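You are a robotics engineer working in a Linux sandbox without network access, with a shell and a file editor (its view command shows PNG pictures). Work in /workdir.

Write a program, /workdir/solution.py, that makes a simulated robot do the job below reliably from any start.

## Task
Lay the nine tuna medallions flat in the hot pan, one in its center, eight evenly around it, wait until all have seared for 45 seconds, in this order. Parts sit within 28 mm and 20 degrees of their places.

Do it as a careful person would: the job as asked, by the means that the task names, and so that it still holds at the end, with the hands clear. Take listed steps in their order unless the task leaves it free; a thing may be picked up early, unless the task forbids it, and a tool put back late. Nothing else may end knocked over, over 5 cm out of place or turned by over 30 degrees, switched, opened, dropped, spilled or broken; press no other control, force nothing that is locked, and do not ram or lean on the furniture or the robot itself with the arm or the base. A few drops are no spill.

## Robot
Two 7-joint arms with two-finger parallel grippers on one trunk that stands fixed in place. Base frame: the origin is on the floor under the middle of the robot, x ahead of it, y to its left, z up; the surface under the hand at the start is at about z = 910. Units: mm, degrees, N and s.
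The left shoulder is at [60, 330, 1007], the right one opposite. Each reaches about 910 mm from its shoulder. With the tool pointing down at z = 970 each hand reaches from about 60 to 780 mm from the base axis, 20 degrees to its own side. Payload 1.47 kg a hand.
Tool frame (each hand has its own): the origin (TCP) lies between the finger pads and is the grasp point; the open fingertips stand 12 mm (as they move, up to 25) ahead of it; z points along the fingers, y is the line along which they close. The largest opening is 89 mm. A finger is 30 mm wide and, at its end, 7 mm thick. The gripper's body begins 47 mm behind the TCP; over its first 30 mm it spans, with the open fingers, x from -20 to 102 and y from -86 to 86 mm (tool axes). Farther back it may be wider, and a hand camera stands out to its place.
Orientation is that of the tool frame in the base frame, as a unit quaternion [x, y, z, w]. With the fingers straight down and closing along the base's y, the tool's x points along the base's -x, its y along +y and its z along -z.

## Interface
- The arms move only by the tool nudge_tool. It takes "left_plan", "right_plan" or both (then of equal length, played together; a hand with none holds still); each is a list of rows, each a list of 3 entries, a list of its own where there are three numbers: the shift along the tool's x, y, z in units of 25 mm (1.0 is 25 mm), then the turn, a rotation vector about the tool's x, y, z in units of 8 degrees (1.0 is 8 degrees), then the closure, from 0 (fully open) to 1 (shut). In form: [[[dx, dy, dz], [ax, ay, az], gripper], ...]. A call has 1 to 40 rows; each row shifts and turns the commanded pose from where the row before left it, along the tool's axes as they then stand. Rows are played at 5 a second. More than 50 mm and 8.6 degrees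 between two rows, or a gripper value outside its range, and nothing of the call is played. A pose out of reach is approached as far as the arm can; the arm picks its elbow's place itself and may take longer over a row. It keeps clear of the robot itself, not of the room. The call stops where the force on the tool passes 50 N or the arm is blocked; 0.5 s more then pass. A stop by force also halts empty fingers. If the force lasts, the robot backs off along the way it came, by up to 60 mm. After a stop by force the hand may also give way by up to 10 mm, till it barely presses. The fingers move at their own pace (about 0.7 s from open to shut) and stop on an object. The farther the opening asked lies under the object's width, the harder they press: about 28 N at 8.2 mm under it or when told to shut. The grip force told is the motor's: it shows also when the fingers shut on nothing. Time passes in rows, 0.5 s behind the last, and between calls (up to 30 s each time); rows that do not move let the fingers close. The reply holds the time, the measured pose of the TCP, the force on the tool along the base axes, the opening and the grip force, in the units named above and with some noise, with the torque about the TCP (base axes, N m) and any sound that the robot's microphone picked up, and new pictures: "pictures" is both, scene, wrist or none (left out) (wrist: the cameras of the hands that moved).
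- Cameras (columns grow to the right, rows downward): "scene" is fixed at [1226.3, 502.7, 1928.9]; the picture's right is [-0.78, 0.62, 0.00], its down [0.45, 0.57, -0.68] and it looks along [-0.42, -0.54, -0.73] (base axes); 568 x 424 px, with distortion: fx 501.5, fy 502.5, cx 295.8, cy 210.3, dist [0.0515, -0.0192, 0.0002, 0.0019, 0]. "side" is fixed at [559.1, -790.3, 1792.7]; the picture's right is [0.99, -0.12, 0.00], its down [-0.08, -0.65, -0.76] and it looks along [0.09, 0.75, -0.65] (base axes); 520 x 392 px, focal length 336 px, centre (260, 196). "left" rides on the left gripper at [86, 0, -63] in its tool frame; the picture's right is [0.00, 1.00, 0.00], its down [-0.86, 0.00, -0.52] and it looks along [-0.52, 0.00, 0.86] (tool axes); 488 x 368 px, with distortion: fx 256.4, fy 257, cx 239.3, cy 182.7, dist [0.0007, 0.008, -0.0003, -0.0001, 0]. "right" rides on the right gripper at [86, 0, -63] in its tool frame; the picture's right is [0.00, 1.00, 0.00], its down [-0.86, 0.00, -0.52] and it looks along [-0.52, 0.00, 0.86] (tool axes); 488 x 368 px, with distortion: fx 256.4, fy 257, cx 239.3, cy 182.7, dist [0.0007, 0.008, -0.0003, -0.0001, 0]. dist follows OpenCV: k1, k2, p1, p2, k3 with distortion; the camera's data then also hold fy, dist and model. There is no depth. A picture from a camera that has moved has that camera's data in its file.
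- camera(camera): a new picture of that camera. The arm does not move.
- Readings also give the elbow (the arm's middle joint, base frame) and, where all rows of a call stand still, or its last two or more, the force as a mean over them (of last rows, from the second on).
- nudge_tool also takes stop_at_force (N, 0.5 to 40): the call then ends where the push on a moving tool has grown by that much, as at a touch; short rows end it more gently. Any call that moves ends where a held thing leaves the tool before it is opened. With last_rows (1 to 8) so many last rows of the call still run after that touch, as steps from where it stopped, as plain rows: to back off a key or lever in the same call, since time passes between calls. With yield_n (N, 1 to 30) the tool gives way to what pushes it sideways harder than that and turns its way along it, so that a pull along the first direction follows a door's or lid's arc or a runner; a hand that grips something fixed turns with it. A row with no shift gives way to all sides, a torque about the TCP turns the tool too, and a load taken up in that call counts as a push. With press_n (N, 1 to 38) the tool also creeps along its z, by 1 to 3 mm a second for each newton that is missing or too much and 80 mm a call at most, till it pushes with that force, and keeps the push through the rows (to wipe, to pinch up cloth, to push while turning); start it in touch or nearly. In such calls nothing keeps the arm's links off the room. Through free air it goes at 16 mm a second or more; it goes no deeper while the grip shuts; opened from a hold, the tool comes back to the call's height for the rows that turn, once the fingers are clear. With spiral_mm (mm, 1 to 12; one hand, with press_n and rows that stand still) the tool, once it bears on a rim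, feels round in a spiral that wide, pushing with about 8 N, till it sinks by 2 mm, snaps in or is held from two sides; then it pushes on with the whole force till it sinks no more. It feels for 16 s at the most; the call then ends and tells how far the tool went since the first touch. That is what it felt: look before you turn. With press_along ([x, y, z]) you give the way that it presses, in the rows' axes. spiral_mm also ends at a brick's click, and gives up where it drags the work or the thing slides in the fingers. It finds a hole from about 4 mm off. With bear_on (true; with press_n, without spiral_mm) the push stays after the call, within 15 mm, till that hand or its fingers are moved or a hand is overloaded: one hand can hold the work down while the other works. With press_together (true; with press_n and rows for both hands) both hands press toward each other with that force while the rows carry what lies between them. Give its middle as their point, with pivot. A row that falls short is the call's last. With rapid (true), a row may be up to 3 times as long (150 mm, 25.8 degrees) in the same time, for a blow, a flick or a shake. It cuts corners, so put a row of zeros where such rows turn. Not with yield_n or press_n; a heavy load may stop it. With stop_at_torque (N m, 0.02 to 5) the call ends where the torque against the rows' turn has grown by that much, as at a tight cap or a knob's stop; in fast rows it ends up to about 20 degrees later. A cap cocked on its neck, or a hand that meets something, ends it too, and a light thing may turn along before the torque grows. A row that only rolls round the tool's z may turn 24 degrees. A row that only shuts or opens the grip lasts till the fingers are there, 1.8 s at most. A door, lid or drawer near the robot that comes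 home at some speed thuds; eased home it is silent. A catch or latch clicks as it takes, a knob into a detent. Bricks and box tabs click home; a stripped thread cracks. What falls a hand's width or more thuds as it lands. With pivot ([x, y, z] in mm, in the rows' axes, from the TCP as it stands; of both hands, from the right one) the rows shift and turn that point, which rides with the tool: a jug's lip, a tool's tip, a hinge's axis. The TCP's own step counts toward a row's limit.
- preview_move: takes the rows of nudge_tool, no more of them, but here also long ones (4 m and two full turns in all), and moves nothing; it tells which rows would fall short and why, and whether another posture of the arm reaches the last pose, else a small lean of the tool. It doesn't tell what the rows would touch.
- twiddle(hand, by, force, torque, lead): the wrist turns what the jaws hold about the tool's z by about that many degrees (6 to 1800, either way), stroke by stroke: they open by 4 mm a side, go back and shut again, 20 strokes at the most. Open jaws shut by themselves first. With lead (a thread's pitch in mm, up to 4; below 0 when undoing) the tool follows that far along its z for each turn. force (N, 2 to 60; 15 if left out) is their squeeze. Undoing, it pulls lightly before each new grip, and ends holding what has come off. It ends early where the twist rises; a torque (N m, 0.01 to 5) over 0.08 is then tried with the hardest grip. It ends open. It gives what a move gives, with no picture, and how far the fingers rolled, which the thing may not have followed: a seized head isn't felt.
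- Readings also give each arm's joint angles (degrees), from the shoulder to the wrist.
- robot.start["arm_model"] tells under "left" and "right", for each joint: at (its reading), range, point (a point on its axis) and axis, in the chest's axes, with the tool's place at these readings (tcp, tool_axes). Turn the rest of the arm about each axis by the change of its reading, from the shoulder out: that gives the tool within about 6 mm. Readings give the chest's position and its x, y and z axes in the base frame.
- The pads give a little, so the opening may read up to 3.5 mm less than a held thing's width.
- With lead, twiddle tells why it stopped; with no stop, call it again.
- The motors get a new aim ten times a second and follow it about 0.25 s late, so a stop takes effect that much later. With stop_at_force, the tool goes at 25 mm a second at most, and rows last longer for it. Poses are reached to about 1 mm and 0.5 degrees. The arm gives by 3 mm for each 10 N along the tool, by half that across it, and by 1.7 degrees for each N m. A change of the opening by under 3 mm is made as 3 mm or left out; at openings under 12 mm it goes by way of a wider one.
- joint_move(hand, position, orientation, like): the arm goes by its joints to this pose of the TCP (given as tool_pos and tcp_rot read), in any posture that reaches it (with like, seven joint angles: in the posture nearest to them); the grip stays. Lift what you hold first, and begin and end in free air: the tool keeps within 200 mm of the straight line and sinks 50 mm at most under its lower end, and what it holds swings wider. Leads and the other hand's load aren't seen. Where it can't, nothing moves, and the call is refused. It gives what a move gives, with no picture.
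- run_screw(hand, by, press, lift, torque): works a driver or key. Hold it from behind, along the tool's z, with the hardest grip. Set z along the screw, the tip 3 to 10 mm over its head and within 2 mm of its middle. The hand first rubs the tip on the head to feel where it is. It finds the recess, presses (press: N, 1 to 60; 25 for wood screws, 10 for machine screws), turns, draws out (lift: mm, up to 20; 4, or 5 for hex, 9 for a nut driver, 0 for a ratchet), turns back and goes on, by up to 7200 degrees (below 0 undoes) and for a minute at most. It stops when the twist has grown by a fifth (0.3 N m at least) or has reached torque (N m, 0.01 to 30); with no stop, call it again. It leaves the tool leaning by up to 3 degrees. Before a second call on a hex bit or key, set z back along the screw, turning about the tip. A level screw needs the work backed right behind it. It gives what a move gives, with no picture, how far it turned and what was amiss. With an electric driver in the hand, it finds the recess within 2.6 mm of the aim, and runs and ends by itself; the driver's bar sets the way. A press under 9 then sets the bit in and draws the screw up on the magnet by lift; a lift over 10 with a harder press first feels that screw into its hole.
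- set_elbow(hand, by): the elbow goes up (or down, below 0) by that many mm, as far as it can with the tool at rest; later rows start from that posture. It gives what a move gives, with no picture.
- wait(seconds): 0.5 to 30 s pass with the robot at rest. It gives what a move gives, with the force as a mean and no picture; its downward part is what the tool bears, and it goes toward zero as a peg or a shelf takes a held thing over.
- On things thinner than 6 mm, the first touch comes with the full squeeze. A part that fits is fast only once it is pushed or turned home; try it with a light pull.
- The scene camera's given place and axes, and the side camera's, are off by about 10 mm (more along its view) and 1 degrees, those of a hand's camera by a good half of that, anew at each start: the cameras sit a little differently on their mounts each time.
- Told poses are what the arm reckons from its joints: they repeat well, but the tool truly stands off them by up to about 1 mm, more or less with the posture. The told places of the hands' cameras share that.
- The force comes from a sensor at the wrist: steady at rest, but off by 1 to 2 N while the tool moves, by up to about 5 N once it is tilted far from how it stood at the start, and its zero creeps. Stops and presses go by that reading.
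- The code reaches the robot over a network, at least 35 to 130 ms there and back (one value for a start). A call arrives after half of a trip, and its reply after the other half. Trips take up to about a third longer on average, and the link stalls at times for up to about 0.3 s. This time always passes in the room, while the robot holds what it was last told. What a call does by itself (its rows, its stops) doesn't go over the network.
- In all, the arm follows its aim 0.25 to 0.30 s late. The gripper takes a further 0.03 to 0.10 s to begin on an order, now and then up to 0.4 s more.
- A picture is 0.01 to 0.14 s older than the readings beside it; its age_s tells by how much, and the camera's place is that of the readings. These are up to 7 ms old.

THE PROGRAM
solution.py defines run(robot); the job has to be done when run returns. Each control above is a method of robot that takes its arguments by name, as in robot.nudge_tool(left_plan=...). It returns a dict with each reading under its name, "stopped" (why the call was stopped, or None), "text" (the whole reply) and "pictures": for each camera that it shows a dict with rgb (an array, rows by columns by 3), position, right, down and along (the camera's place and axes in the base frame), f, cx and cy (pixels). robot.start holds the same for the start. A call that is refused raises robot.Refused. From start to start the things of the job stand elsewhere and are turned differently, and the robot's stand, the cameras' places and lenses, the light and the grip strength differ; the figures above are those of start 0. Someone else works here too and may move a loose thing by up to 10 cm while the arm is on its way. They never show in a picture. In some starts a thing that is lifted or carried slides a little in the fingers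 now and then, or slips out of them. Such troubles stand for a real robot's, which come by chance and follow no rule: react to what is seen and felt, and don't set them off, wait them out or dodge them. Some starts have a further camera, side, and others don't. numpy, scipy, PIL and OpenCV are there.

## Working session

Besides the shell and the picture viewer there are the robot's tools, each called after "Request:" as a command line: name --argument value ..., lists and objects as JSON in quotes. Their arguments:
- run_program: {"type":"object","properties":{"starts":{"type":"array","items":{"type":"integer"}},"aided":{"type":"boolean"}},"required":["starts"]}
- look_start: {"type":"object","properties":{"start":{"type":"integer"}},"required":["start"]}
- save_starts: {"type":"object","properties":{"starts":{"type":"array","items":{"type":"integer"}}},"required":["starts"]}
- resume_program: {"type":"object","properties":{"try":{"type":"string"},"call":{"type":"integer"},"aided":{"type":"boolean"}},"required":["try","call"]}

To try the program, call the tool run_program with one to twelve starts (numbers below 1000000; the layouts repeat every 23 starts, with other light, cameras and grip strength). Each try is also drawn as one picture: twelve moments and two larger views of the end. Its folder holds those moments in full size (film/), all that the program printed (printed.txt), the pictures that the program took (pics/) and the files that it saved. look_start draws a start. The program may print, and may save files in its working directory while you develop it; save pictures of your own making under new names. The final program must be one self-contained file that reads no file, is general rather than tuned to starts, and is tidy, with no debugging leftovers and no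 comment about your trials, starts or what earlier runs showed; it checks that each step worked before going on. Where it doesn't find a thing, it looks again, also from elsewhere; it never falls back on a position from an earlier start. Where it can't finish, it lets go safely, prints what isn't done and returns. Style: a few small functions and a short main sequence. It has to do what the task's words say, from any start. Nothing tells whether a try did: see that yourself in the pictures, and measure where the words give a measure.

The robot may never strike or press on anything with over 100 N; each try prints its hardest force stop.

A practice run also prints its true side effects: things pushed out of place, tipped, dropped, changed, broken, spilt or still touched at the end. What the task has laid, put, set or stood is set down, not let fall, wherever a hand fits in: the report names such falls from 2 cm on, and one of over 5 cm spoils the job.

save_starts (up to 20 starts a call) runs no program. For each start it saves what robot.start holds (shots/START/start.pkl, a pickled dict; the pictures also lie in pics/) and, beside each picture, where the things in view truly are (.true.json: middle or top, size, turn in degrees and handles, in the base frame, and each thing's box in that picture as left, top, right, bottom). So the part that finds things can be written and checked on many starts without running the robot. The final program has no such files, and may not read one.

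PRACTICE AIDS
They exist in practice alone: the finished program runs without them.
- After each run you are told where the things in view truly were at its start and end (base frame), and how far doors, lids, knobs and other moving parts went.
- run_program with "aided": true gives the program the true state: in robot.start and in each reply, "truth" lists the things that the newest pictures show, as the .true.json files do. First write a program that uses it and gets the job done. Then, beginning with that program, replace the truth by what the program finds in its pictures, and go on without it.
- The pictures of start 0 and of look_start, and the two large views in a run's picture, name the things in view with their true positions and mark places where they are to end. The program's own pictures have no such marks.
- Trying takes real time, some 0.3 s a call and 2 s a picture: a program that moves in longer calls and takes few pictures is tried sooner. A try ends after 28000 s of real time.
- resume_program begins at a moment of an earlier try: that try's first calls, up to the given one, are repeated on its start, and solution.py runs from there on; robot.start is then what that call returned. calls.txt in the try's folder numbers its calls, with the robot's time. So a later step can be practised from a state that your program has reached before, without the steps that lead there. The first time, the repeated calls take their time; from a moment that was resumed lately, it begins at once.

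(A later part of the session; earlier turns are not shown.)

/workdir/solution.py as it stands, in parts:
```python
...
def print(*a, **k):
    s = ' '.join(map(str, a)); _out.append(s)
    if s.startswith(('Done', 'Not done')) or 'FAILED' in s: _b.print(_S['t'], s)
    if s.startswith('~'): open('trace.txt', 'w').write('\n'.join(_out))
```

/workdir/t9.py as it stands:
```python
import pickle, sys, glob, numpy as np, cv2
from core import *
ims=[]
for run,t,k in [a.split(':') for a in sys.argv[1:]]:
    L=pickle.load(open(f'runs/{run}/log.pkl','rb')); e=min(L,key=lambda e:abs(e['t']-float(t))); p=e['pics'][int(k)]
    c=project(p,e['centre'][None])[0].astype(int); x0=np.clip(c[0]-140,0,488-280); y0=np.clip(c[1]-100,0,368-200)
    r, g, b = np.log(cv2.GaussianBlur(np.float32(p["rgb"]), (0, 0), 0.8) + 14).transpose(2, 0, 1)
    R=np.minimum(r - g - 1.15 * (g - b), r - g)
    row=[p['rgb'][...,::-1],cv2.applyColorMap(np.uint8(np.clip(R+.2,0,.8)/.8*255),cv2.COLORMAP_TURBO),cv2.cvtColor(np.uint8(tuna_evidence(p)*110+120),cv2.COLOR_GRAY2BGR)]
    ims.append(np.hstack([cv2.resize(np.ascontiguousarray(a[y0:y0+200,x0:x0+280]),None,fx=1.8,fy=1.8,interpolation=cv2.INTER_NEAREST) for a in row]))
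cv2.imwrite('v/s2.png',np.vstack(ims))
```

Request:
run_program --starts '[34,9,10,12,14,15,18,19,20,22]' --aided true

```text
start 34: the program ran to its end; ended at 311 s after 151 calls; force stops 0; side effects: none; picture: runs/017_start34/film.png
truly, at the start (base frame, mm): tuna medallion middle [722.0, -149.0, 925.0], turned 177.0 degrees; tuna medallion middle [646.0, -145.0, 925.0], turned -143.0 degrees; tuna medallion middle [570.0, -140.0, 925.0], turned -103.0 degrees; tuna medallion middle [718.0, -221.0, 925.0], turned -63.0 degrees; tuna medallion middle [642.0, -217.0, 925.0], turned -23.0 degrees; tuna medallion middle [566.0, -212.0, 925.0], turned 17.0 degrees; tuna medallion middle [714.0, -293.0, 925.0], turned 57.0 degrees; tuna medallion middle [638.0, -288.0, 925.0], turned 97.0 degrees; tuna medallion middle [562.0, -284.0, 925.0], turned 137.0 degrees; saute pan middle [644.0, 342.0, 993.0], turned 128.0 degrees; turner middle [700.0, -30.0, 920.0], turned 6.0 degrees; burner grate middle [679.0, 257.0, 920.0], turned -180.0 degrees
truly, at the end (base frame, mm): tuna medallion middle [751.0, 202.0, 947.0], turned 165.0 degrees; tuna medallion middle [713.0, 339.0, 947.0], turned -96.0 degrees; tuna medallion middle [658.0, 327.0, 947.0], turned -157.0 degrees; tuna medallion middle [779.0, 254.0, 947.0], turned -39.0 degrees; tuna medallion middle [626.0, 273.0, 947.0], turned 4.0 degrees; tuna medallion middle [699.0, 185.0, 947.0], turned 32.0 degrees; tuna medallion middle [643.0, 214.0, 947.0], turned 37.0 degrees; tuna medallion middle [702.0, 262.0, 947.0], turned 138.0 degrees; tuna medallion middle [764.0, 311.0, 947.0], turned 165.0 degrees; saute pan middle [644.0, 342.0, 993.0], turned 128.0 degrees
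truly, parts that move: oven temperature dial turns from 0 (shut) to 260 (open) degrees: 0 at the start, 0 to 0 on the way, 0 at the end; oven mode dial turns from 0 (shut) to 270 (open) degrees: 0 at the start, 0 to 0 on the way, 0 at the end; left burner knob turns from 0 (shut) to 180 (open) degrees: 0 at the start, 0 to 0 on the way, 0 at the end
310.5 Done: all 9 medallions lie in their places and have seared for 45 s.
310.5 Done? worst 3.9 tilt 0

start 9: the program ran to its end; ended at 339 s after 178 calls; force stops 0; side effects: none; picture: runs/017_start9/film.png
truly, at the start (base frame, mm): tuna medallion middle [440.0, -28.0, 925.0], turned 89.0 degrees; tuna medallion middle [441.0, 48.0, 925.0], turned 129.0 degrees; tuna medallion middle [443.0, 124.0, 925.0], turned 169.0 degrees; tuna medallion middle [368.0, -26.0, 925.0], turned -151.0 degrees; tuna medallion middle [369.0, 50.0, 925.0], turned -111.0 degrees; tuna medallion middle [371.0, 126.0, 925.0], turned -71.0 degrees; tuna medallion middle [296.0, -25.0, 925.0], turned -31.0 degrees; tuna medallion middle [297.0, 51.0, 925.0], turned 9.0 degrees; tuna medallion middle [299.0, 127.0, 925.0], turned 49.0 degrees; saute pan middle [942.0, 56.0, 993.0], turned 38.0 degrees; medallion tray middle [369.0, 50.0, 915.0], turned 89.0 degrees; turner middle [570.0, 0.0, 920.0], turned -84.0 degrees; tongs middle [610.0, -315.0, 925.0], turned 94.0 degrees
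truly, at the end (base frame, mm): tuna medallion middle [941.0, -25.0, 947.0], turned -1.0 degrees; tuna medallion middle [788.0, 16.0, 947.0], turned -155.0 degrees; tuna medallion middle [827.0, 62.0, 947.0], turned -133.0 degrees; tuna medallion middle [864.0, -7.0, 947.0], turned 116.0 degrees; tuna medallion middle [931.0, 33.0, 947.0], turned -12.0 degrees; tuna medallion middle [886.0, 68.0, 947.0], turned -8.0 degrees; tuna medallion middle [793.0, -45.0, 947.0], turned -138.0 degrees; tuna medallion middle [905.0, -71.0, 947.0], turned -109.0 degrees; tuna medallion middle [844.0, -81.0, 947.0], turned -63.0 degrees; saute pan middle [942.0, 56.0, 993.0], turned 38.0 degrees; timer dial middle [580.0, -574.0, 941.0], turned to 0.0 degrees (shut 0.0, open 240.0); kitchen timer middle [580.0, -600.0, 921.0], turned 90.0 degrees; tongs middle [610.0, -315.0, 925.0], turned 94.0 degrees; pilot igniter button middle [708.0, -475.0, 923.0], slid to -0.0 (shut 0.0, open 5.0)
truly, parts that move: timer dial turns from 0 (shut) to 240 (open) degrees: 0 at the start, 0 to 0 on the way, 0 at the end; pilot igniter button slides from 0 (shut) to 5 (open) mm: -0 at the start, -0 to -0 on the way, -0 at the end; oven temperature dial turns from 0 (shut) to 260 (open) degrees: 0 at the start, 0 to 0 on the way, 0 at the end
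339.3 Done: all 9 medallions lie in their places and have seared for 45 s.
339.3 Done? worst 4.5 tilt 0

start 10: the program ran to its end; ended at 330 s after 177 calls; force stops 0; side effects: none; picture: runs/017_start10/film.png
truly, at the start (base frame, mm): tuna medallion middle [446.0, -67.0, 925.0], turned 90.0 degrees; tuna medallion middle [446.0, 9.0, 925.0], turned 130.0 degrees; tuna medallion middle [445.0, 85.0, 925.0], turned 170.0 degrees; tuna medallion middle [374.0, -67.0, 925.0], turned -150.0 degrees; tuna medallion middle [374.0, 9.0, 925.0], turned -110.0 degrees; tuna medallion middle [373.0, 85.0, 925.0], turned -70.0 degrees; tuna medallion middle [302.0, -68.0, 925.0], turned -30.0 degrees; tuna medallion middle [302.0, 8.0, 925.0], turned 10.0 degrees; tuna medallion middle [301.0, 84.0, 925.0], turned 50.0 degrees; saute pan middle [942.0, 56.0, 993.0], turned 38.0 degrees; medallion tray middle [374.0, 9.0, 915.0], turned 90.0 degrees; turner middle [570.0, 0.0, 920.0], turned -84.0 degrees
truly, at the end (base frame, mm): tuna medallion middle [788.0, -24.0, 947.0], turned 9.0 degrees; tuna medallion middle [864.0, -3.0, 947.0], turned 46.0 degrees; tuna medallion middle [885.0, -84.0, 947.0], turned 73.0 degrees; tuna medallion middle [943.0, 12.0, 947.0], turned -49.0 degrees; tuna medallion middle [844.0, 68.0, 947.0], turned -21.0 degrees; tuna medallion middle [795.0, 33.0, 947.0], turned 25.0 degrees; tuna medallion middle [900.0, 59.0, 947.0], turned 90.0 degrees; tuna medallion middle [825.0, -75.0, 947.0], turned -75.0 degrees; tuna medallion middle [932.0, -46.0, 947.0], turned -68.0 degrees; saute pan middle [942.0, 56.0, 993.0], turned 38.0 degrees; timer dial middle [580.0, -574.0, 941.0], turned to 0.0 degrees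 (shut 0.0, open 240.0); kitchen timer middle [580.0, -600.0, 921.0], turned 90.0 degrees; timer start button middle [596.0, -629.0, 934.0], slid to -0.0 (shut 0.0, open 2.0); tongs middle [610.0, -315.0, 925.0], turned 94.0 degrees; pilot igniter button middle [708.0, -475.0, 923.0], slid to -0.0 (shut 0.0, open 5.0)
truly, parts that move: timer dial turns from 0 (shut) to 240 (open) degrees: 0 at the start, 0 to 0 on the way, 0 at the end; timer start button slides from 0 (shut) to 2 (open) mm: -0 at the start, -0 to -0 on the way, -0 at the end; pilot igniter button slides from 0 (shut) to 5 (open) mm: -0 at the start, -0 to -0 on the way, -0 at the end; oven temperature dial turns from 0 (shut) to 260 (open) degrees: 0 at the start, 0 to 0 on the way, 0 at the end
330.4 Done: all 9 medallions lie in their places and have seared for 45 s.
330.4 Done? worst 5.7 tilt 0

start 12: the program ran to its end; ended at 341 s after 174 calls; force stops 0; side effects: none; picture: runs/017_start12/film.png
truly, at the start (base frame, mm): tuna medallion middle [456.0, -54.0, 925.0], turned 93.0 degrees; tuna medallion middle [452.0, 22.0, 925.0], turned 133.0 degrees; tuna medallion middle [448.0, 98.0, 925.0], turned 173.0 degrees; tuna medallion middle [384.0, -57.0, 925.0], turned -147.0 degrees; tuna medallion middle [380.0, 19.0, 925.0], turned -107.0 degrees; tuna medallion middle [376.0, 94.0, 925.0], turned -67.0 degrees; tuna medallion middle [312.0, -61.0, 925.0], turned -27.0 degrees; tuna medallion middle [308.0, 15.0, 925.0], turned 13.0 degrees; tuna medallion middle [304.0, 91.0, 925.0], turned 53.0 degrees; saute pan middle [942.0, 56.0, 993.0], turned 38.0 degrees; medallion tray middle [380.0, 19.0, 915.0], turned 93.0 degrees; turner middle [570.0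, 0.0, 920.0], turned -84.0 degrees; tongs middle [610.0, -315.0, 925.0], turned 94.0 degrees
truly, at the end (base frame, mm): tuna medallion middle [867.0, -7.0, 947.0], turned 10.0 degrees; tuna medallion middle [788.0, 13.0, 947.0], turned -137.0 degrees; tuna medallion middle [933.0, 34.0, 947.0], turned -89.0 degrees; tuna medallion middle [884.0, 72.0, 947.0], turned -64.0 degrees; tuna medallion middle [825.0, 60.0, 947.0], turned -32.0 degrees; tuna medallion middle [941.0, -25.0, 947.0], turned -169.0 degrees; tuna medallion middle [907.0, -73.0, 947.0], turned -132.0 degrees; tuna medallion middle [846.0, -82.0, 947.0], turned -93.0 degrees; tuna medallion middle [799.0, -47.0, 947.0], turned -46.0 degrees; saute pan middle [942.0, 56.0, 993.0], turned 38.0 degrees; timer dial middle [580.0, -574.0, 941.0], turned to 0.0 degrees (shut 0.0, open 240.0); kitchen timer middle [580.0, -600.0, 921.0], turned 90.0 degrees; timer start button middle [596.0, -629.0, 934.0], slid to -0.0 (shut 0.0, open 2.0); tongs middle [610.0, -315.0, 925.0], turned 94.0 degrees; pilot igniter button middle [708.0, -475.0, 923.0], slid to -0.0 (shut 0.0, open 5.0)
truly, parts that move: timer dial turns from 0 (shut) to 240 (open) degrees: 0 at the start, 0 to 0 on the way, 0 at the end; timer start button slides from 0 (shut) to 2 (open) mm: -0 at the start, -0 to -0 on the way, -0 at the end; pilot igniter button slides from 0 (shut) to 5 (open) mm: -0 at the start, -0 to -0 on the way, -0 at the end; oven temperature dial turns from 0 (shut) to 260 (open) degrees: 0 at the start, 0 to 0 on the way, 0 at the end
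341.2 Done: all 9 medallions lie in their places and have seared for 45 s.
341.2 Done? worst 3.5 tilt 0

start 14: the program ran to its end; ended at 325 s after 171 calls; force stops 0; side effects: none; picture: runs/017_start14/film.png
truly, at the start (base frame, mm): tuna medallion middle [434.0, -82.0, 925.0], turned 90.0 degrees; tuna medallion middle [435.0, -6.0, 925.0], turned 130.0 degrees; tuna medallion middle [435.0, 70.0, 925.0], turned 170.0 degrees; tuna medallion middle [362.0, -82.0, 925.0], turned -150.0 degrees; tuna medallion middle [363.0, -6.0, 925.0], turned -110.0 degrees; tuna medallion middle [363.0, 70.0, 925.0], turned -70.0 degrees; tuna medallion middle [290.0, -82.0, 925.0], turned -30.0 degrees; tuna medallion middle [291.0, -6.0, 925.0], turned 10.0 degrees; tuna medallion middle [291.0, 70.0, 925.0], turned 50.0 degrees; saute pan middle [942.0, 6.0, 993.0], turned 38.0 degrees; medallion tray middle [363.0, -6.0, 915.0], turned 90.0 degrees; turner middle [570.0, -50.0, 920.0], turned -84.0 degrees; tongs middle [610.0, -365.0, 925.0], turned 94.0 degrees
truly, at the end (base frame, mm): tuna medallion middle [859.0, -130.0, 947.0], turned -2.0 degrees; tuna medallion middle [917.0, -116.0, 947.0], turned 13.0 degrees; tuna medallion middle [945.0, -62.0, 947.0], turned 67.0 degrees; tuna medallion middle [790.0, -45.0, 947.0], turned 124.0 degrees; tuna medallion middle [878.0, 22.0, 947.0], turned 172.0 degrees; tuna medallion middle [808.0, -103.0, 947.0], turned -156.0 degrees; tuna medallion middle [928.0, -7.0, 947.0], turned -133.0 degrees; tuna medallion middle [820.0, 5.0, 947.0], turned -95.0 degrees; tuna medallion middle [866.0, -55.0, 947.0], turned -61.0 degrees; saute pan middle [942.0, 6.0, 993.0], turned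 38.0 degrees; timer dial middle [580.0, -624.0, 941.0], turned to 0.0 degrees (shut 0.0, open 240.0); kitchen timer middle [580.0, -650.0, 921.0], turned 90.0 degrees; tongs middle [610.0, -365.0, 925.0], turned 94.0 degrees; timer start button middle [596.0, -679.0, 934.0], slid to -0.0 (shut 0.0, open 2.0); pilot igniter button middle [708.0, -525.0, 923.0], slid to -0.0 (shut 0.0, open 5.0)
truly, parts that move: timer dial turns from 0 (shut) to 240 (open) degrees: 0 at the start, 0 to 0 on the way, 0 at the end; timer start button slides from 0 (shut) to 2 (open) mm: -0 at the start, -0 to -0 on the way, -0 at the end; pilot igniter button slides from 0 (shut) to 5 (open) mm: -0 at the start, -0 to -0 on the way, -0 at the end; oven temperature dial turns from 0 (shut) to 260 (open) degrees: 0 at the start, 0 to 0 on the way, 0 at the end
324.9 Done: all 9 medallions lie in their places and have seared for 45 s.
324.9 Done? worst 4.7 tilt 0

start 15: the program ran to its end; ended at 354 s after 183 calls; force stops 0; side effects: none; picture: runs/017_start15/film.png
truly, at the start (base frame, mm): tuna medallion middle [454.0, -135.0, 925.0], turned 88.0 degrees; tuna medallion middle [457.0, -59.0, 925.0], turned 128.0 degrees; tuna medallion middle [461.0, 17.0, 925.0], turned 168.0 degrees; tuna medallion middle [382.0, -132.0, 925.0], turned -152.0 degrees; tuna medallion middle [385.0, -56.0, 925.0], turned -112.0 degrees; tuna medallion middle [389.0, 20.0, 925.0], turned -72.0 degrees; tuna medallion middle [310.0, -129.0, 925.0], turned -32.0 degrees; tuna medallion middle [313.0, -53.0, 925.0], turned 8.0 degrees; tuna medallion middle [317.0, 23.0, 925.0], turned 48.0 degrees; saute pan middle [942.0, 56.0, 993.0], turned 38.0 degrees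; medallion tray middle [385.0, -56.0, 915.0], turned 88.0 degrees; turner middle [570.0, 0.0, 920.0], turned -84.0 degrees; tongs middle [610.0, -315.0, 925.0], turned 94.0 degrees
truly, at the end (base frame, mm): tuna medallion middle [846.0, -80.0, 947.0], turned 10.0 degrees; tuna medallion middle [932.0, 35.0, 947.0], turned -134.0 degrees; tuna medallion middle [865.0, -4.0, 947.0], turned -107.0 degrees; tuna medallion middle [787.0, 12.0, 947.0], turned -55.0 degrees; tuna medallion middle [880.0, 72.0, 947.0], turned -16.0 degrees; tuna medallion middle [941.0, -24.0, 947.0], turned -167.0 degrees; tuna medallion middle [799.0, -44.0, 947.0], turned -125.0 degrees; tuna medallion middle [823.0, 64.0, 947.0], turned 93.0 degrees; tuna medallion middle [906.0, -72.0, 947.0], turned -65.0 degrees; saute pan middle [942.0, 56.0, 993.0], turned 38.0 degrees; timer dial middle [580.0, -574.0, 941.0], turned to 0.0 degrees (shut 0.0, open 240.0); kitchen timer middle [580.0, -600.0, 921.0], turned 90.0 degrees; timer start button middle [596.0, -629.0, 934.0], slid to -0.0 (shut 0.0, open 2.0); tongs middle [610.0, -315.0, 925.0], turned 94.0 degrees; pilot igniter button middle [708.0, -475.0, 923.0], slid to -0.0 (shut 0.0, open 5.0)
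truly, parts that move: timer dial turns from 0 (shut) to 240 (open) degrees: 0 at the start, 0 to 0 on the way, 0 at the end; timer start button slides from 0 (shut) to 2 (open) mm: -0 at the start, -0 to -0 on the way, -0 at the end; pilot igniter button slides from 0 (shut) to 5 (open) mm: -0 at the start, -0 to -0 on the way, -0 at the end; oven temperature dial turns from 0 (shut) to 260 (open) degrees: 0 at the start, 0 to 0 on the way, 0 at the end
37.3 < pick FAILED
354.3 Done: all 9 medallions lie in their places and have seared for 45 s.
354.3 Done? worst 2.3 tilt 0

start 18: the program ran to its end; ended at 381 s after 213 calls; force stops 0; side effects: none; picture: runs/017_start18/film.png
truly, at the start (base frame, mm): tuna medallion middle [461.0, -44.0, 925.0], turned 94.0 degrees; tuna medallion middle [455.0, 32.0, 925.0], turned 134.0 degrees; tuna medallion middle [450.0, 108.0, 925.0], turned 174.0 degrees; tuna medallion middle [389.0, -49.0, 925.0], turned -146.0 degrees; tuna medallion middle [384.0, 27.0, 925.0], turned -106.0 degrees; tuna medallion middle [378.0, 102.0, 925.0], turned -66.0 degrees; tuna medallion middle [317.0, -54.0, 925.0], turned -26.0 degrees; tuna medallion middle [312.0, 22.0, 925.0], turned 14.0 degrees; tuna medallion middle [306.0, 97.0, 925.0], turned 54.0 degrees; saute pan middle [942.0, 156.0, 993.0], turned 38.0 degrees; medallion tray middle [384.0, 27.0, 915.0], turned 94.0 degrees; turner middle [570.0, 100.0, 920.0], turned -84.0 degrees
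truly, at the end (base frame, mm): tuna medallion middle [854.0, 21.0, 947.0], turned 174.0 degrees; tuna medallion middle [925.0, 145.0, 947.0], turned -121.0 degrees; tuna medallion middle [871.0, 174.0, 947.0], turned -67.0 degrees; tuna medallion middle [815.0, 159.0, 947.0], turned -39.0 degrees; tuna medallion middle [801.0, 50.0, 947.0], turned 6.0 degrees; tuna medallion middle [940.0, 88.0, 947.0], turned 7.0 degrees; tuna medallion middle [784.0, 107.0, 947.0], turned 104.0 degrees; tuna medallion middle [912.0, 35.0, 947.0], turned 115.0 degrees; tuna medallion middle [861.0, 98.0, 947.0], turned 152.0 degrees; saute pan middle [942.0, 156.0, 993.0], turned 38.0 degrees; timer dial middle [580.0, -474.0, 941.0], turned to 0.0 degrees (shut 0.0, open 240.0); timer start button middle [596.0, -529.0, 934.0], slid to -0.0 (shut 0.0, open 2.0); kitchen timer middle [580.0, -500.0, 921.0], turned 90.0 degrees; pilot igniter button middle [708.0, -375.0, 923.0], slid to -0.0 (shut 0.0, open 5.0); tongs middle [610.0, -215.0, 925.0], turned 94.0 degrees
truly, parts that move: timer dial turns from 0 (shut) to 240 (open) degrees: 0 at the start, 0 to 0 on the way, 0 at the end; timer start button slides from 0 (shut) to 2 (open) mm: -0 at the start, -0 to -0 on the way, -0 at the end; pilot igniter button slides from 0 (shut) to 5 (open) mm: -0 at the start, -0 to -0 on the way, -0 at the end
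101.5 < pick FAILED
165.9 < pick FAILED
208.7 < carry FAILED
380.6 Done: all 9 medallions lie in their places and have seared for 45 s.
380.6 Done? worst 4.4 tilt 0

start 19: the program ran to its end; ended at 640 s after 342 calls; force stops 0; side effects: none; picture: runs/017_start19/film.png
truly, at the start (base frame, mm): tuna medallion middle [710.0, -144.0, 925.0], turned -178.0 degrees; tuna medallion middle [634.0, -147.0, 925.0], turned -138.0 degrees; tuna medallion middle [558.0, -151.0, 925.0], turned -98.0 degrees; tuna medallion middle [713.0, -216.0, 925.0], turned -58.0 degrees; tuna medallion middle [637.0, -219.0, 925.0], turned -18.0 degrees; tuna medallion middle [561.0, -223.0, 925.0], turned 22.0 degrees; tuna medallion middle [716.0, -288.0, 925.0], turned 62.0 degrees; tuna medallion middle [640.0, -291.0, 925.0], turned 102.0 degrees; tuna medallion middle [564.0, -295.0, 925.0], turned 142.0 degrees; saute pan middle [644.0, 342.0, 993.0], turned 128.0 degrees; medallion tray middle [637.0, -219.0, 915.0], turned -178.0 degrees; turner middle [700.0, -30.0, 920.0], turned 6.0 degrees
truly, at the end (base frame, mm): tuna medallion middle [766.0, 316.0, 947.0], turned -162.0 degrees; tuna medallion middle [628.0, 277.0, 947.0], turned -148.0 degrees; tuna medallion middle [658.0, 328.0, 947.0], turned -138.0 degrees; tuna medallion middle [704.0, 269.0, 947.0], turned -43.0 degrees; tuna medallion middle [752.0, 206.0, 947.0], turned -4.0 degrees; tuna medallion middle [694.0, 191.0, 947.0], turned 4.0 degrees; tuna medallion middle [640.0, 217.0, 947.0], turned 27.0 degrees; tuna medallion middle [783.0, 258.0, 947.0], turned 124.0 degrees; tuna medallion middle [716.0, 344.0, 947.0], turned -179.0 degrees; saute pan middle [644.0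, 342.0, 993.0], turned 128.0 degrees
640.0 Not done: 1 of the 9 places in the pan have no medallion lying flat on them.
640.0 Done? worst 4.2 tilt 0

start 20: the program ran to its end; ended at 345 s after 188 calls; force stops 0; side effects: none; picture: runs/017_start20/film.png
truly, at the start (base frame, mm): tuna medallion middle [434.0, -68.0, 925.0], turned 90.0 degrees; tuna medallion middle [434.0, 8.0, 925.0], turned 130.0 degrees; tuna medallion middle [434.0, 84.0, 925.0], turned 170.0 degrees; tuna medallion middle [362.0, -68.0, 925.0], turned -150.0 degrees; tuna medallion middle [362.0, 8.0, 925.0], turned -110.0 degrees; tuna medallion middle [362.0, 84.0, 925.0], turned -70.0 degrees; tuna medallion middle [290.0, -69.0, 925.0], turned -30.0 degrees; tuna medallion middle [290.0, 7.0, 925.0], turned 10.0 degrees; tuna medallion middle [290.0, 83.0, 925.0], turned 50.0 degrees; saute pan middle [942.0, 6.0, 993.0], turned 38.0 degrees; medallion tray middle [362.0, 8.0, 915.0], turned 90.0 degrees; turner middle [570.0, -50.0, 920.0], turned -84.0 degrees; tongs middle [610.0, -365.0, 925.0], turned 94.0 degrees
truly, at the end (base frame, mm): tuna medallion middle [799.0, -105.0, 947.0], turned 18.0 degrees; tuna medallion middle [871.0, 22.0, 947.0], turned 64.0 degrees; tuna medallion middle [909.0, -117.0, 947.0], turned 45.0 degrees; tuna medallion middle [852.0, -135.0, 947.0], turned 115.0 degrees; tuna medallion middle [785.0, -46.0, 947.0], turned 156.0 degrees; tuna medallion middle [811.0, 4.0, 947.0], turned -170.0 degrees; tuna medallion middle [921.0, -8.0, 947.0], turned -134.0 degrees; tuna medallion middle [937.0, -66.0, 947.0], turned -97.0 degrees; tuna medallion middle [860.0, -56.0, 947.0], turned -61.0 degrees; saute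 pan middle [942.0, 6.0, 993.0], turned 38.0 degrees; timer dial middle [580.0, -624.0, 941.0], turned to 0.0 degrees (shut 0.0, open 240.0); kitchen timer middle [580.0, -650.0, 921.0], turned 90.0 degrees; tongs middle [610.0, -365.0, 925.0], turned 94.0 degrees; timer start button middle [596.0, -679.0, 934.0], slid to -0.0 (shut 0.0, open 2.0); pilot igniter button middle [708.0, -525.0, 923.0], slid to -0.0 (shut 0.0, open 5.0)
truly, parts that move: timer dial turns from 0 (shut) to 240 (open) degrees: 0 at the start, 0 to 0 on the way, 0 at the end; timer start button slides from 0 (shut) to 2 (open) mm: -0 at the start, -0 to -0 on the way, -0 at the end; pilot igniter button slides from 0 (shut) to 5 (open) mm: -0 at the start, -0 to -0 on the way, -0 at the end; oven temperature dial turns from 0 (shut) to 260 (open) degrees: 0 at the start, 0 to 0 on the way, 0 at the end
211.0 < pick FAILED
345.4 Done: all 9 medallions lie in their places and have seared for 45 s.
345.4 Done? worst 6.4 tilt 0

start 22: the program ran to its end; ended at 318 s after 163 calls; force stops 0; side effects: none; picture: runs/017_start22/film.png
truly, at the start (base frame, mm): tuna medallion middle [451.0, -163.0, 925.0], turned 91.0 degrees; tuna medallion middle [450.0, -87.0, 925.0], turned 131.0 degrees; tuna medallion middle [449.0, -11.0, 925.0], turned 171.0 degrees; tuna medallion middle [379.0, -164.0, 925.0], turned -149.0 degrees; tuna medallion middle [378.0, -88.0, 925.0], turned -109.0 degrees; tuna medallion middle [377.0, -12.0, 925.0], turned -69.0 degrees; tuna medallion middle [307.0, -165.0, 925.0], turned -29.0 degrees; tuna medallion middle [306.0, -89.0, 925.0], turned 11.0 degrees; tuna medallion middle [305.0, -13.0, 925.0], turned 51.0 degrees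; saute pan middle [942.0, -44.0, 993.0], turned 38.0 degrees; medallion tray middle [378.0, -88.0, 915.0], turned 91.0 degrees; turner middle [570.0, -100.0, 920.0], turned -84.0 degrees
truly, at the end (base frame, mm): tuna medallion middle [856.0, -27.0, 947.0], turned 29.0 degrees; tuna medallion middle [912.0, -42.0, 947.0], turned 47.0 degrees; tuna medallion middle [943.0, -95.0, 947.0], turned 94.0 degrees; tuna medallion middle [876.0, -183.0, 947.0], turned 103.0 degrees; tuna medallion middle [926.0, -153.0, 947.0], turned 145.0 degrees; tuna medallion middle [806.0, -59.0, 947.0], turned 178.0 degrees; tuna medallion middle [865.0, -104.0, 947.0], turned -117.0 degrees; tuna medallion middle [819.0, -169.0, 947.0], turned -89.0 degrees; tuna medallion middle [787.0, -115.0, 947.0], turned -51.0 degrees; saute pan middle [942.0, -44.0, 993.0], turned 38.0 degrees; tongs middle [610.0, -415.0, 925.0], turned 94.0 degrees; timer dial middle [580.0, -674.0, 941.0], turned to 0.0 degrees (shut 0.0, open 240.0); kitchen timer middle [580.0, -700.0, 921.0], turned 90.0 degrees; timer start button middle [596.0, -729.0, 934.0], slid to -0.0 (shut 0.0, open 2.0); pilot igniter button middle [708.0, -575.0, 923.0], slid to -0.0 (shut 0.0, open 5.0)
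truly, parts that move: timer dial turns from 0 (shut) to 240 (open) degrees: 0 at the start, 0 to 0 on the way, 0 at the end; timer start button slides from 0 (shut) to 2 (open) mm: -0 at the start, -0 to -0 on the way, -0 at the end; pilot igniter button slides from 0 (shut) to 5 (open) mm: -0 at the start, -0 to -0 on the way, -0 at the end; oven temperature dial turns from 0 (shut) to 260 (open) degrees: 0 at the start, 0 to 0 on the way, 0 at the end; oven mode dial turns from 0 (shut) to 270 (open) degrees: 0 at the start, 0 to 0 on the way, 0 at the end
317.7 Done: all 9 medallions lie in their places and have seared for 45 s.
317.7 Done? worst 3.9 tilt 0
```

```bash
cd /workdir; grep -v '^    \.' runs/017_start19/trace.txt | grep -E '^< |topple|recount|transfer' | cut -c1-230 | head -48; echo; awk '/> 19[0-9]\.[0-9] transfer|> 20[0-9]\.[0-9] transfer/{f=1} f{print; n++} n>34{exit}' runs/017_start18/trace.txt | cut -c1-220
```

```text
< calibrate pan [717.  255.  935.5] 9: (560,-154 e4)(633,-150 e3)(715,-286 e2)(563,-224 e2)(637,-220 e1)(708,-145 e2)(567,-294 e3)(711,-216 e2)(641,-290 e2) [-2.7 -1.5  0.2 -0.1  1.9 -0.3]
< calibrate pan [717.  255.  935.5] 9: (713,-216 e0)(560,-223 e1)(709,-143 e1)(636,-219 e1)(557,-151 e1)(633,-147 e1)(718,-289 e2)(563,-297 e2)(640,-293 e2) [-2.4  3.4  0.5  0.2  0.4 -0. ]
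< check_pan pan [704.  268.  935.5] 9: (713,-216 e0)(560,-223 e1)(709,-143 e1)(636,-219 e1)(557,-151 e1)(633,-147 e1)(718,-289 e2)(563,-297 e2)(640,-293 e2) 
< prepare pan [704.  268.  935.5] 9: (713,-216 e0)(560,-223 e1)(709,-143 e1)(636,-219 e1)(557,-151 e1)(633,-147 e1)(718,-289 e2)(563,-297 e2)(640,-293 e2) [77.4 -9.5 -0. ]
> 29.9 transfer 1: (713,-216 e0) 0 left
< check_pan pan [704.  268.  935.5] 9: (560,-223 e1)(709,-143 e1)(636,-219 e1)(557,-151 e1)(633,-147 e1)(718,-289 e2)(563,-297 e2)(640,-293 e2)(704,269 e0) 
> 56.2 transfer 1: (640,-293 e2) 1 left
< check_pan pan [704.  268.  935.5] 9: (560,-223 e1)(709,-143 e1)(636,-219 e1)(557,-151 e1)(633,-147 e1)(718,-289 e2)(563,-297 e2)(783,259 e1)(705,269 e1) 
> 80.1 transfer 1: (709,-143 e1) 2 left
< check_pan pan [704.  268.  935.5] 9: (560,-223 e1)(636,-219 e1)(557,-151 e1)(633,-147 e1)(718,-289 e2)(563,-297 e2)(783,259 e1)(765,317 e1)(705,269 e1) 
> 103.3 transfer 1: (636,-219 e1) 8 left
< check_pan pan [704.  268.  935.5] 9: (560,-223 e1)(557,-151 e1)(633,-147 e1)(718,-289 e2)(563,-297 e2)(783,259 e1)(753,206 e1)(765,317 e1)(705,269 e1) 
> 124.4 transfer 1: (563,-297 e2) 3 left
< check_pan pan [704.  269.  935.5] 9: (560,-223 e1)(557,-151 e1)(633,-147 e1)(718,-289 e2)(782,260 e2)(753,206 e1)(715,345 e1)(765,318 e2)(704,270 e1) 
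> 151.9 transfer 1: (560,-223 e1) 7 left
< check_pan pan [704.  268.  935.5] 8: (557,-151 e31)(633,-147 e1)(718,-289 e2)(753,206 e1)(783,259 e1)(715,344 e1)(765,317 e1)(705,269 e1) 
> 173.4 recount [607.6 333.5 914. ]
< survey pan [705.  267.  935.5] 6: (783,259 e1)(752,206 e0)(765,317 e1)(715,344 e1)(704,269 e0)(695,191 e1) 
< survey pan [705.  267.  935.5] 9: (633,-151 e4)(588,-166 e5)(715,-287 e1)(783,259 e1)(752,206 e0)(765,317 e1)(715,344 e1)(704,269 e0)(695,191 e1) 
> 189.8 transfer 1: (715,-287 e1) 6 right
< check_pan pan [705.  267.  935.5] 9: (633,-151 e4)(588,-166 e5)(781,258 e2)(763,313 e4)(753,207 e1)(705,269 e1)(714,339 e5)(696,193 e3)(643,218 e3) 
> 216.1 transfer 1: (588,-166 e5) 4 left
< check_pan pan [704.  268.  935.5] 7: (633,-151 e4)(783,259 e1)(753,206 e1)(715,344 e1)(766,317 e1)(705,269 e1)(658,328 e0) 
> 243.0 recount [609.4 329.5 914. ]
< survey pan [705.  267.  935.5] 8: (783,258 e0)(753,205 e1)(765,317 e1)(715,344 e1)(658,327 e1)(695,190 e1)(704,269 e0)(642,218 ODD(45, 240, 0) e2) 
< survey pan [705.  267.  935.5] 9: (634,-151 e4)(783,258 e0)(753,205 e1)(765,317 e1)(715,344 e1)(658,327 e1)(695,190 e1)(704,269 e0)(642,218 ODD(45, 240, 0) e2) 
> 260.8 topple 1: (642,218 ODD(45, 240, 0) e2)
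> 276.6 recount [642.  218.  935.5]
< survey pan [705.  267.  935.5] 8: (783,259 e1)(752,206 e0)(765,317 e1)(715,344 e1)(658,327 e1)(695,191 e1)(704,269 e0)(642,218 ODD(45, 240, 0) e2) 
< survey pan [705.  267.  935.5] 9: (634,-151 e4)(783,259 e1)(752,206 e0)(765,317 e1)(715,344 e1)(658,327 e1)(695,191 e1)(704,269 e0)(642,218 ODD(45, 240, 0) e2) 
> 292.7 topple 1: (642,218 ODD(45, 240, 0) e2)
> 307.0 recount [642.  218.  935.5]
< survey pan [705.  268.  935.5] 8: (783,259 e1)(753,206 e1)(765,317 e1)(715,344 e1)(658,328 e0)(695,191 e1)(704,269 e0)(642,218 ODD(45, 240, 0) e2) 
< survey pan [705.  268.  935.5] 9: (634,-151 e4)(783,259 e1)(753,206 e1)(765,317 e1)(715,344 e1)(658,328 e0)(695,191 e1)(704,269 e0)(642,218 ODD(45, 240, 0) e2) 
> 325.4 topple 1: (642,218 ODD(45, 240, 0) e2)
> 339.5 recount [642.  218.  935.5]
< survey pan [705.  268.  935.5] 8: (783,259 e1)(753,206 e1)(765,317 e1)(715,344 e1)(658,327 e1)(695,191 e1)(704,269 e0)(642,218 ODD(45, 240, 0) e2) 
< survey pan [705.  268.  935.5] 9: (634,-151 e4)(783,259 e1)(753,206 e1)(765,317 e1)(715,344 e1)(658,327 e1)(695,191 e1)(704,269 e0)(642,218 ODD(45, 240, 0) e2) 
> 357.1 transfer 1: (634,-151 e4) 5 left
< check_pan pan [704.  268.  935.5] 7: (783,259 e1)(753,206 e1)(765,317 e1)(715,344 e1)(705,269 e1)(657,328 e1)(627,277 e1) 
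> 381.7 recount [609.1 331.9 914. ]
< survey pan [706.  267.  935.5] 9: (783,258 e0)(753,205 e1)(765,317 e1)(715,344 e1)(658,327 e1)(695,191 e1)(704,269 e0)(628,276 e1)(642,218 ODD(45, 240, 0) e2) 
> 387.0 topple 1: (642,218 ODD(45, 240, 0) e2)
> 399.8 recount [642.  218.  935.5]
< survey pan [705.  268.  935.5] 9: (783,259 e1)(753,206 e1)(765,317 e1)(715,344 e1)(658,327 e1)(695,191 e1)(704,269 e0)(627,276 e1)(642,218 ODD(45, 240, 0) e2) 
> 405.6 topple 1: (642,218 ODD(45, 240, 0) e2)
> 419.1 recount [642.  218.  935.5]
< survey pan [705.  268.  935.5] 9: (783,259 e1)(752,206 e0)(765,317 e1)(715,344 e1)(658,327 e1)(695,191 e1)(704,269 e0)(628,276 e1)(642,218 ODD(45, 240, 0) e2) 

> 198.0 transfer 1: (409,75 e1) 3 left
> 198.0 pick left [409.4  74.5 914. ] -106.2 40.0
    . 201.7 l 12 [ 411.6   79.1 1009.9] F[ 0.5 -0.2  0.3] w56.0 0.0 q[   9  -11    7  128   44   70 -109] 
   sees 0 [array([ 0., -2.])]
    . 205.2 l 14 [410.9  76.8 948.9] F[0.3 0.3 0.6] w56.0 0.0 q[  10   -6    7  133   48   62 -116] 
   sees 9 [array([ 0., -1.])]
    . 207.1 l 1 [411.1  77.1 949.3] F[0.7 0.5 0.8] w38.0 22.3 q[  10   -6    7  133   48   62 -115] 
    . 207.9 l 2 [410.3  77.2 974.8] F[0.3 0.4 0. ] w38.4 24.3 q[  10   -9    7  132   46   65 -112] STOP in row 2 (left hand): the held thing left the tool; the comman
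> 207.9 carry left 
    . 208.7 l 15 [448.9  85.6 981.5] F[-0.1  0.3  0.9] w38.4 0.1 q[   9   -7    7  130   48   60 -106] STOP in row 2 (left hand): the held thing left the tool; the comman
< carry FAILED
> 208.7 recount [448.9  85.6 914. ]
> 208.7 survey [448.9  85.6 914. ]
    . 210.1 l 4 [ 502.6  219.3 1062.8] F[0.5 0.1 0.7] w88.8 0.0 q[  -3   10   -6   99   43  100 -124] 
    . 211.8 l 5 [ 437.9  176.  1143.5] F[0.4 0.3 0.1] w88.8 0.0 q[  1 -22   4 116  31  80 -81] 
    . 213.7 l 5 [ 442.    94.2 1074.5] F[ 0.1 -0.1  0.1] w88.8 0.1 q[ -1 -11  28 111   8  75 -32] 
< survey pan [863.   97.  935.5] 8: (389,-44 e5)(384,30 e3)(409,76 e2)(910,38 e4)(938,89 e2)(854,24 e3)(862,99 e1)(924,145 e1) 
> 213.7 survey [381.4  30.5 914. ]
    . 217.1 l 10 [ 460.5  152.6 1063.5] F[0.8 0.1 0.6] w88.8 0.0 q[  -3    7    4  102   41  100 -125] 
    . 218.9 l 5 [ 385.9  120.2 1143.2] F[0.  0.  0.5] w88.8 0.0 q[ -2 -26  12 118  35  84 -85] 
    . 220.6 l 5 [ 376.7   40.7 1073.6] F[-0.3  0.3  0.1] w88.8 0.0 q[ -9 -19  42 114  16  77 -39] 
< survey pan [863.   97.  935.5] 9: (317,-50 e4)(388,-46 e3)(383,29 e2)(407,74 e2)(910,38 e4)(938,89 e2)(854,24 e3)(862,99 e1)(924,145 e1) 
> 220.6 transfer 1: (407,74 e2) 3 left
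> 220.6 pick left [407.4  73.5 914. ] -106.4 40.0
    . 223.8 l 7 [ 408.6   77.8 1009.2] F[0.3 0.2 0.5] w56.0 0.1 q[   0  -12   16  129   47   71 -110] 
   sees 0 [array([ 1., -2.])]
    . 227.3 l 14 [409.7  76.1 948.7] F[0.4 0.4 0.6] w56.0 0.1 q[   1   -7   17  134   49   63 -117] 
   sees 9 [array([0., 0.])]
    . 228.4 l 1 [409.6  76.2 948.7] F[-0.2  0.5  0.9] w40.0 2.8 q[   1   -7   17  134   49   63 -117] 
    . 229.7 l 3 [410.2  76.4 989.3] F[0.2 0.3 0.4] w40.0 3.2 q[   0  -10   16  130   47   68 -112] 
> 229.7 carry left 
    . 233.4 l 15 [ 854.9  171.1 1049.1] F[ 0.7  0.3 -0.4] w40.0 2.9 q[ 21  52 -13  42 -14  52  28] 
> 233.4 pan_in_place left
> 233.4 carry left 
> 233.4 set_down left [868.6 169.4 973. ] 
```

```bash
cd /workdir; grep -h 'sees 9' runs/017*/trace.txt | sed 's/array//g; s/sees 9//' | tr -d ' \n' | fold -w 200; echo; python - <<'X'
import re,glob
for f in sorted(glob.glob('/workdir/runs/017*/trace.txt')):
    L=open(f).read().split('\n'); out=[]
    for i,l in enumerate(L):
        if 'sees 9' in l:
            seq=[]
            for m in L[i+1:]:
                if m[0]!=' ': break
                g=re.search(r' w([\d.]+) ([\d.]+) q',m); seq.append(g[2])
            out.append('/'.join(seq))
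    print(f[18:-10],*out)
X
```

```text
[([0.,1.])][([1.,-1.])][([0.,0.])][([1.,-1.])][([0.,-1.])][([1.,-1.])][([0.,1.])][([0.,0.])][([0.,1.])][([1.,1.])][([1.,1.])][([0.,-1.])][([0.,0.])][([0.,-1.])][([0.,0.])][([0.,0.])][([0.,1.])][([0.,1
.])][([1.,-1.])][([0.,0.])][([0.,0.])][([1.,-1.])][([0.,-1.])][([1.,0.])][([0.,0.])][([1.,-1.])][([0.,1.])][([0.,0.])][([-1.,1.])][([0.,0.])][([0.,-1.])][([0.,0.])][([0.,1.])][([0.,0.])][([0.,-1.])][(
[0.,0.])][([-1.,-1.])][([0.,0.])][([-1.,0.])][([-1.,-1.])][([0.,0.])][][([-1.,-1.])][([0.,-1.])][([0.,0.])][([-1.,-1.])][([0.,-1.])][([-1.,-1.])][([1.,0.])][([0.,0.])][([-1.,0.])][([0.,1.])][([0.,0.])
][([-1.,1.])][([0.,1.])][([2.,0.])][([0.,0.])][([0.,0.])][([0.,0.])][([1.,0.])][([1.,0.])][([0.,0.])][([0.,0.])][][([0.,1.])][([-1.,1.])][([0.,1.])][([0.,0.])][([0.,0.])][([0.,0.])][([1.,0.])][([0.,0.
])][([0.,1.])][([0.,0.])][([0.,1.])][([0.,0.])][([-1.,-1.])][([0.,-1.])][([-1.,-1.])][([0.,-2.])][([0.,-1.])][([1.,0.])][([3.,-1.])][([0.,-2.])][([0.,2.])][([0.,1.])][([1.,1.])][([0.,1.])][([1.,-1.])]
[([1.,0.])][([2.,0.])][([0.,0.])][([-1.,1.])][([-1.,1.])]
start10 6.1/5.4 4.2/3.2 4.9/5.3 4.2/4.1 10.2/4.0 7.0/6.3 3.6/3.9 6.9/6.9 6.3/5.9
start12 4.9/4.3 5.6/5.7 4.4/4.5 3.0/3.6 4.8/5.0 5.1/6.1 4.5/4.2 3.9/4.2 3.9/4.2
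start14 3.6/3.6 5.2/6.0 3.7/3.4 4.7/5.2 4.6/4.8 5.2/5.4 5.7/5.8 5.2/3.7 5.2/5.1
start15 4.4/4.2 4.3/4.5 4.3/4.4 4.1/3.0 4.7/4.5 5.1/4.2 5.0/4.5 4.3/4.4 3.1/3.1
start18 6.2/6.4 2.8/4.8 2.6/0.1 4.2/4.2 4.8/4.7 0.0/0.0/0.0 3.1/2.9 22.3/24.3 2.8/3.2 4.3/4.5 4.8/4.8 4.3/3.9
start19 4.6/4.3 3.1/3.0 4.3/4.6 4.4/4.5 3.8/4.4 3.1/4.9 4.3/4.7 3.7/3.0 4.9/4.6
start20 2.6/3.1 4.1/4.6 4.6/4.7 4.3/4.3 3.7/4.2 4.3/4.5 0.1/0.0/0.0 3.4/4.6 4.9/4.8 4.2/4.0
start22 3.3/3.6 5.1/5.6 4.5/4.7 4.8/5.1 4.5/4.4 4.5/4.1 5.4/5.0 3.2/3.0 4.9/4.9
start34 5.8/5.9 3.9/4.1 4.4/5.3 3.2/2.9 5.3/5.1 5.2/5.4 3.7/3.9 4.2/3.6 3.7/4.2
start9 4.2/4.2 4.4/4.1 3.7/3.2 4.2/3.9 5.0/5.3 4.1/4.7 4.6/4.1 3.7/4.4 4.6/3.6
```

```bash
cd /workdir; python t9.py 017_start19:387:0 017_start19:387:1 017_start19:387:2; awk '/> 9[0-9]\.[0-9] transfer/{f=1} f{print; n++} n>16{exit}' runs/017_start18/trace.txt | cut -c1-220;  awk '/> 15[0-9]\.[0-9] transfer/{f=1} f{print; n++} n>16{exit}' runs/017_start18/trace.txt | cut -c1-220
```

```text
> 90.9 transfer 1: (459,-42 e2) 8 left
> 90.9 pick left [459.4 -42.5 914. ] -113.0 54.0
    . 94.7 l 13 [ 463.8  -31.1 1007.2] F[0.5 0.8 0.4] w55.5 0.1 q[-46  56  90 113  -5  50 -76] 
   sees 0 [array([ 2., -3.])]
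    . 97.9 l 13 [465.8 -35.4 946.7] F[0.3 0.5 0.7] w55.5 0.1 q[-43  59  84 115  -7  45 -79] 
   sees 9 [array([-1.,  0.])]
    . 100.3 l 1 [465.1 -35.1 946.3] F[0.4 0.  0.7] w40.4 2.6 q[-43  59  84 116  -7  45 -79] STOP in row 1 (left hand): the held thing left the tool; the comman
    . 101.5 l 3 [466.2 -34.4 988. ] F[0.5 0.6 0.4] w38.8 0.1 q[-45  57  88 114  -5  48 -77] STOP in row 3 (left hand): the held thing left the tool; the comman
< pick FAILED
> 101.5 recount [466.2 -34.4 914. ]
> 101.5 survey [466.2 -34.4 914. ]
    . 103.1 l 4 [ 542.2   88.8 1063.7] F[0.6 0.6 0. ] w88.8 0.1 q[-43  57  87  83  -7  85 -84] 
    . 105.6 l 5 [ 470.1   56.5 1143.2] F[-0.1  0.3  0.7] w88.8 0.2 q[-72  30 113 104  -4  69 -52] 
    . 108.1 l 5 [ 460.5  -24.7 1073.9] F[0.2 0.1 0.1] w88.8 0.1 q[-20  17  71  92 -15  77 -15] 
< survey pan [863.   97.  935.5] 9: (319,-51 e3)(390,-47 e2)(456,32 e1)(461,-43 e2)(385,28 e1)(450,109 e1)(313,24 e2)(938,89 e2)(862,98 e1) 
> 108.1 transfer 1: (313,24 e2) 8 left
> 108.1 pick left [313.2  23.6 914. ] -120.4 54.0
> 155.7 transfer 1: (450,109 e1) 7 left
> 155.7 pick left [450.2 108.6 914. ] -99.6 45.0
    . 159.3 l 11 [ 451.3  115.3 1008.9] F[0.3 0.5 0.5] w56.4 0.1 q[   3   -7    5  126   49   71 -113] 
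   sees 0 [array([ 0., -3.])]
    . 162.8 l 14 [452.1 112.7 949. ] F[0.2 0.3 0.3] w56.4 0.1 q[   4   -2    6  131   52   64 -119] 
   sees 9 []
    . 163.9 l 1 [452.2 112.8 949.2] F[0.4 0.4 0.6] w39.2 0.0 q[   4   -2    6  131   52   64 -119] 
    . 164.9 l 1 [452.2 112.8 949.2] F[0.4 0.6 0.5] w56.4 0.0 q[   4   -2    6  131   52   64 -119] 
    . 165.9 l 2 [451.  112.5 989.8] F[0.2 0.5 0.9] w56.4 0.0 q[   4   -6    5  128   50   69 -115] 
< pick FAILED
> 165.9 recount [451.  112.5 914. ]
> 165.9 survey [451.  112.5 914. ]
    . 167.4 l 4 [ 497.5  249.5 1063.7] F[0.2 0.1 0.9] w88.8 0.1 q[  -7    8   -6  101   42  100 -125] 
    . 169.1 l 5 [ 434.2  201.1 1142. ] F[-0.7  0.6 -0.3] w88.8 0.0 q[ -4 -24   5 118  32  81 -82] 
    . 170.8 l 5 [ 444.9  121.5 1075. ] F[ 0.4 -0.1  0.2] w88.8 0.2 q[ -7 -14  30 113  10  75 -34] 
< survey pan [863.   97.  935.5] 8: (384,30 e4)(410,76 e2)(388,-48 e2)(460,-42 e4)(910,38 e4)(937,89 e3)(862,99 e1)(923,145 e2) 
> 170.8 survey [381.4  30.5 914. ]
```

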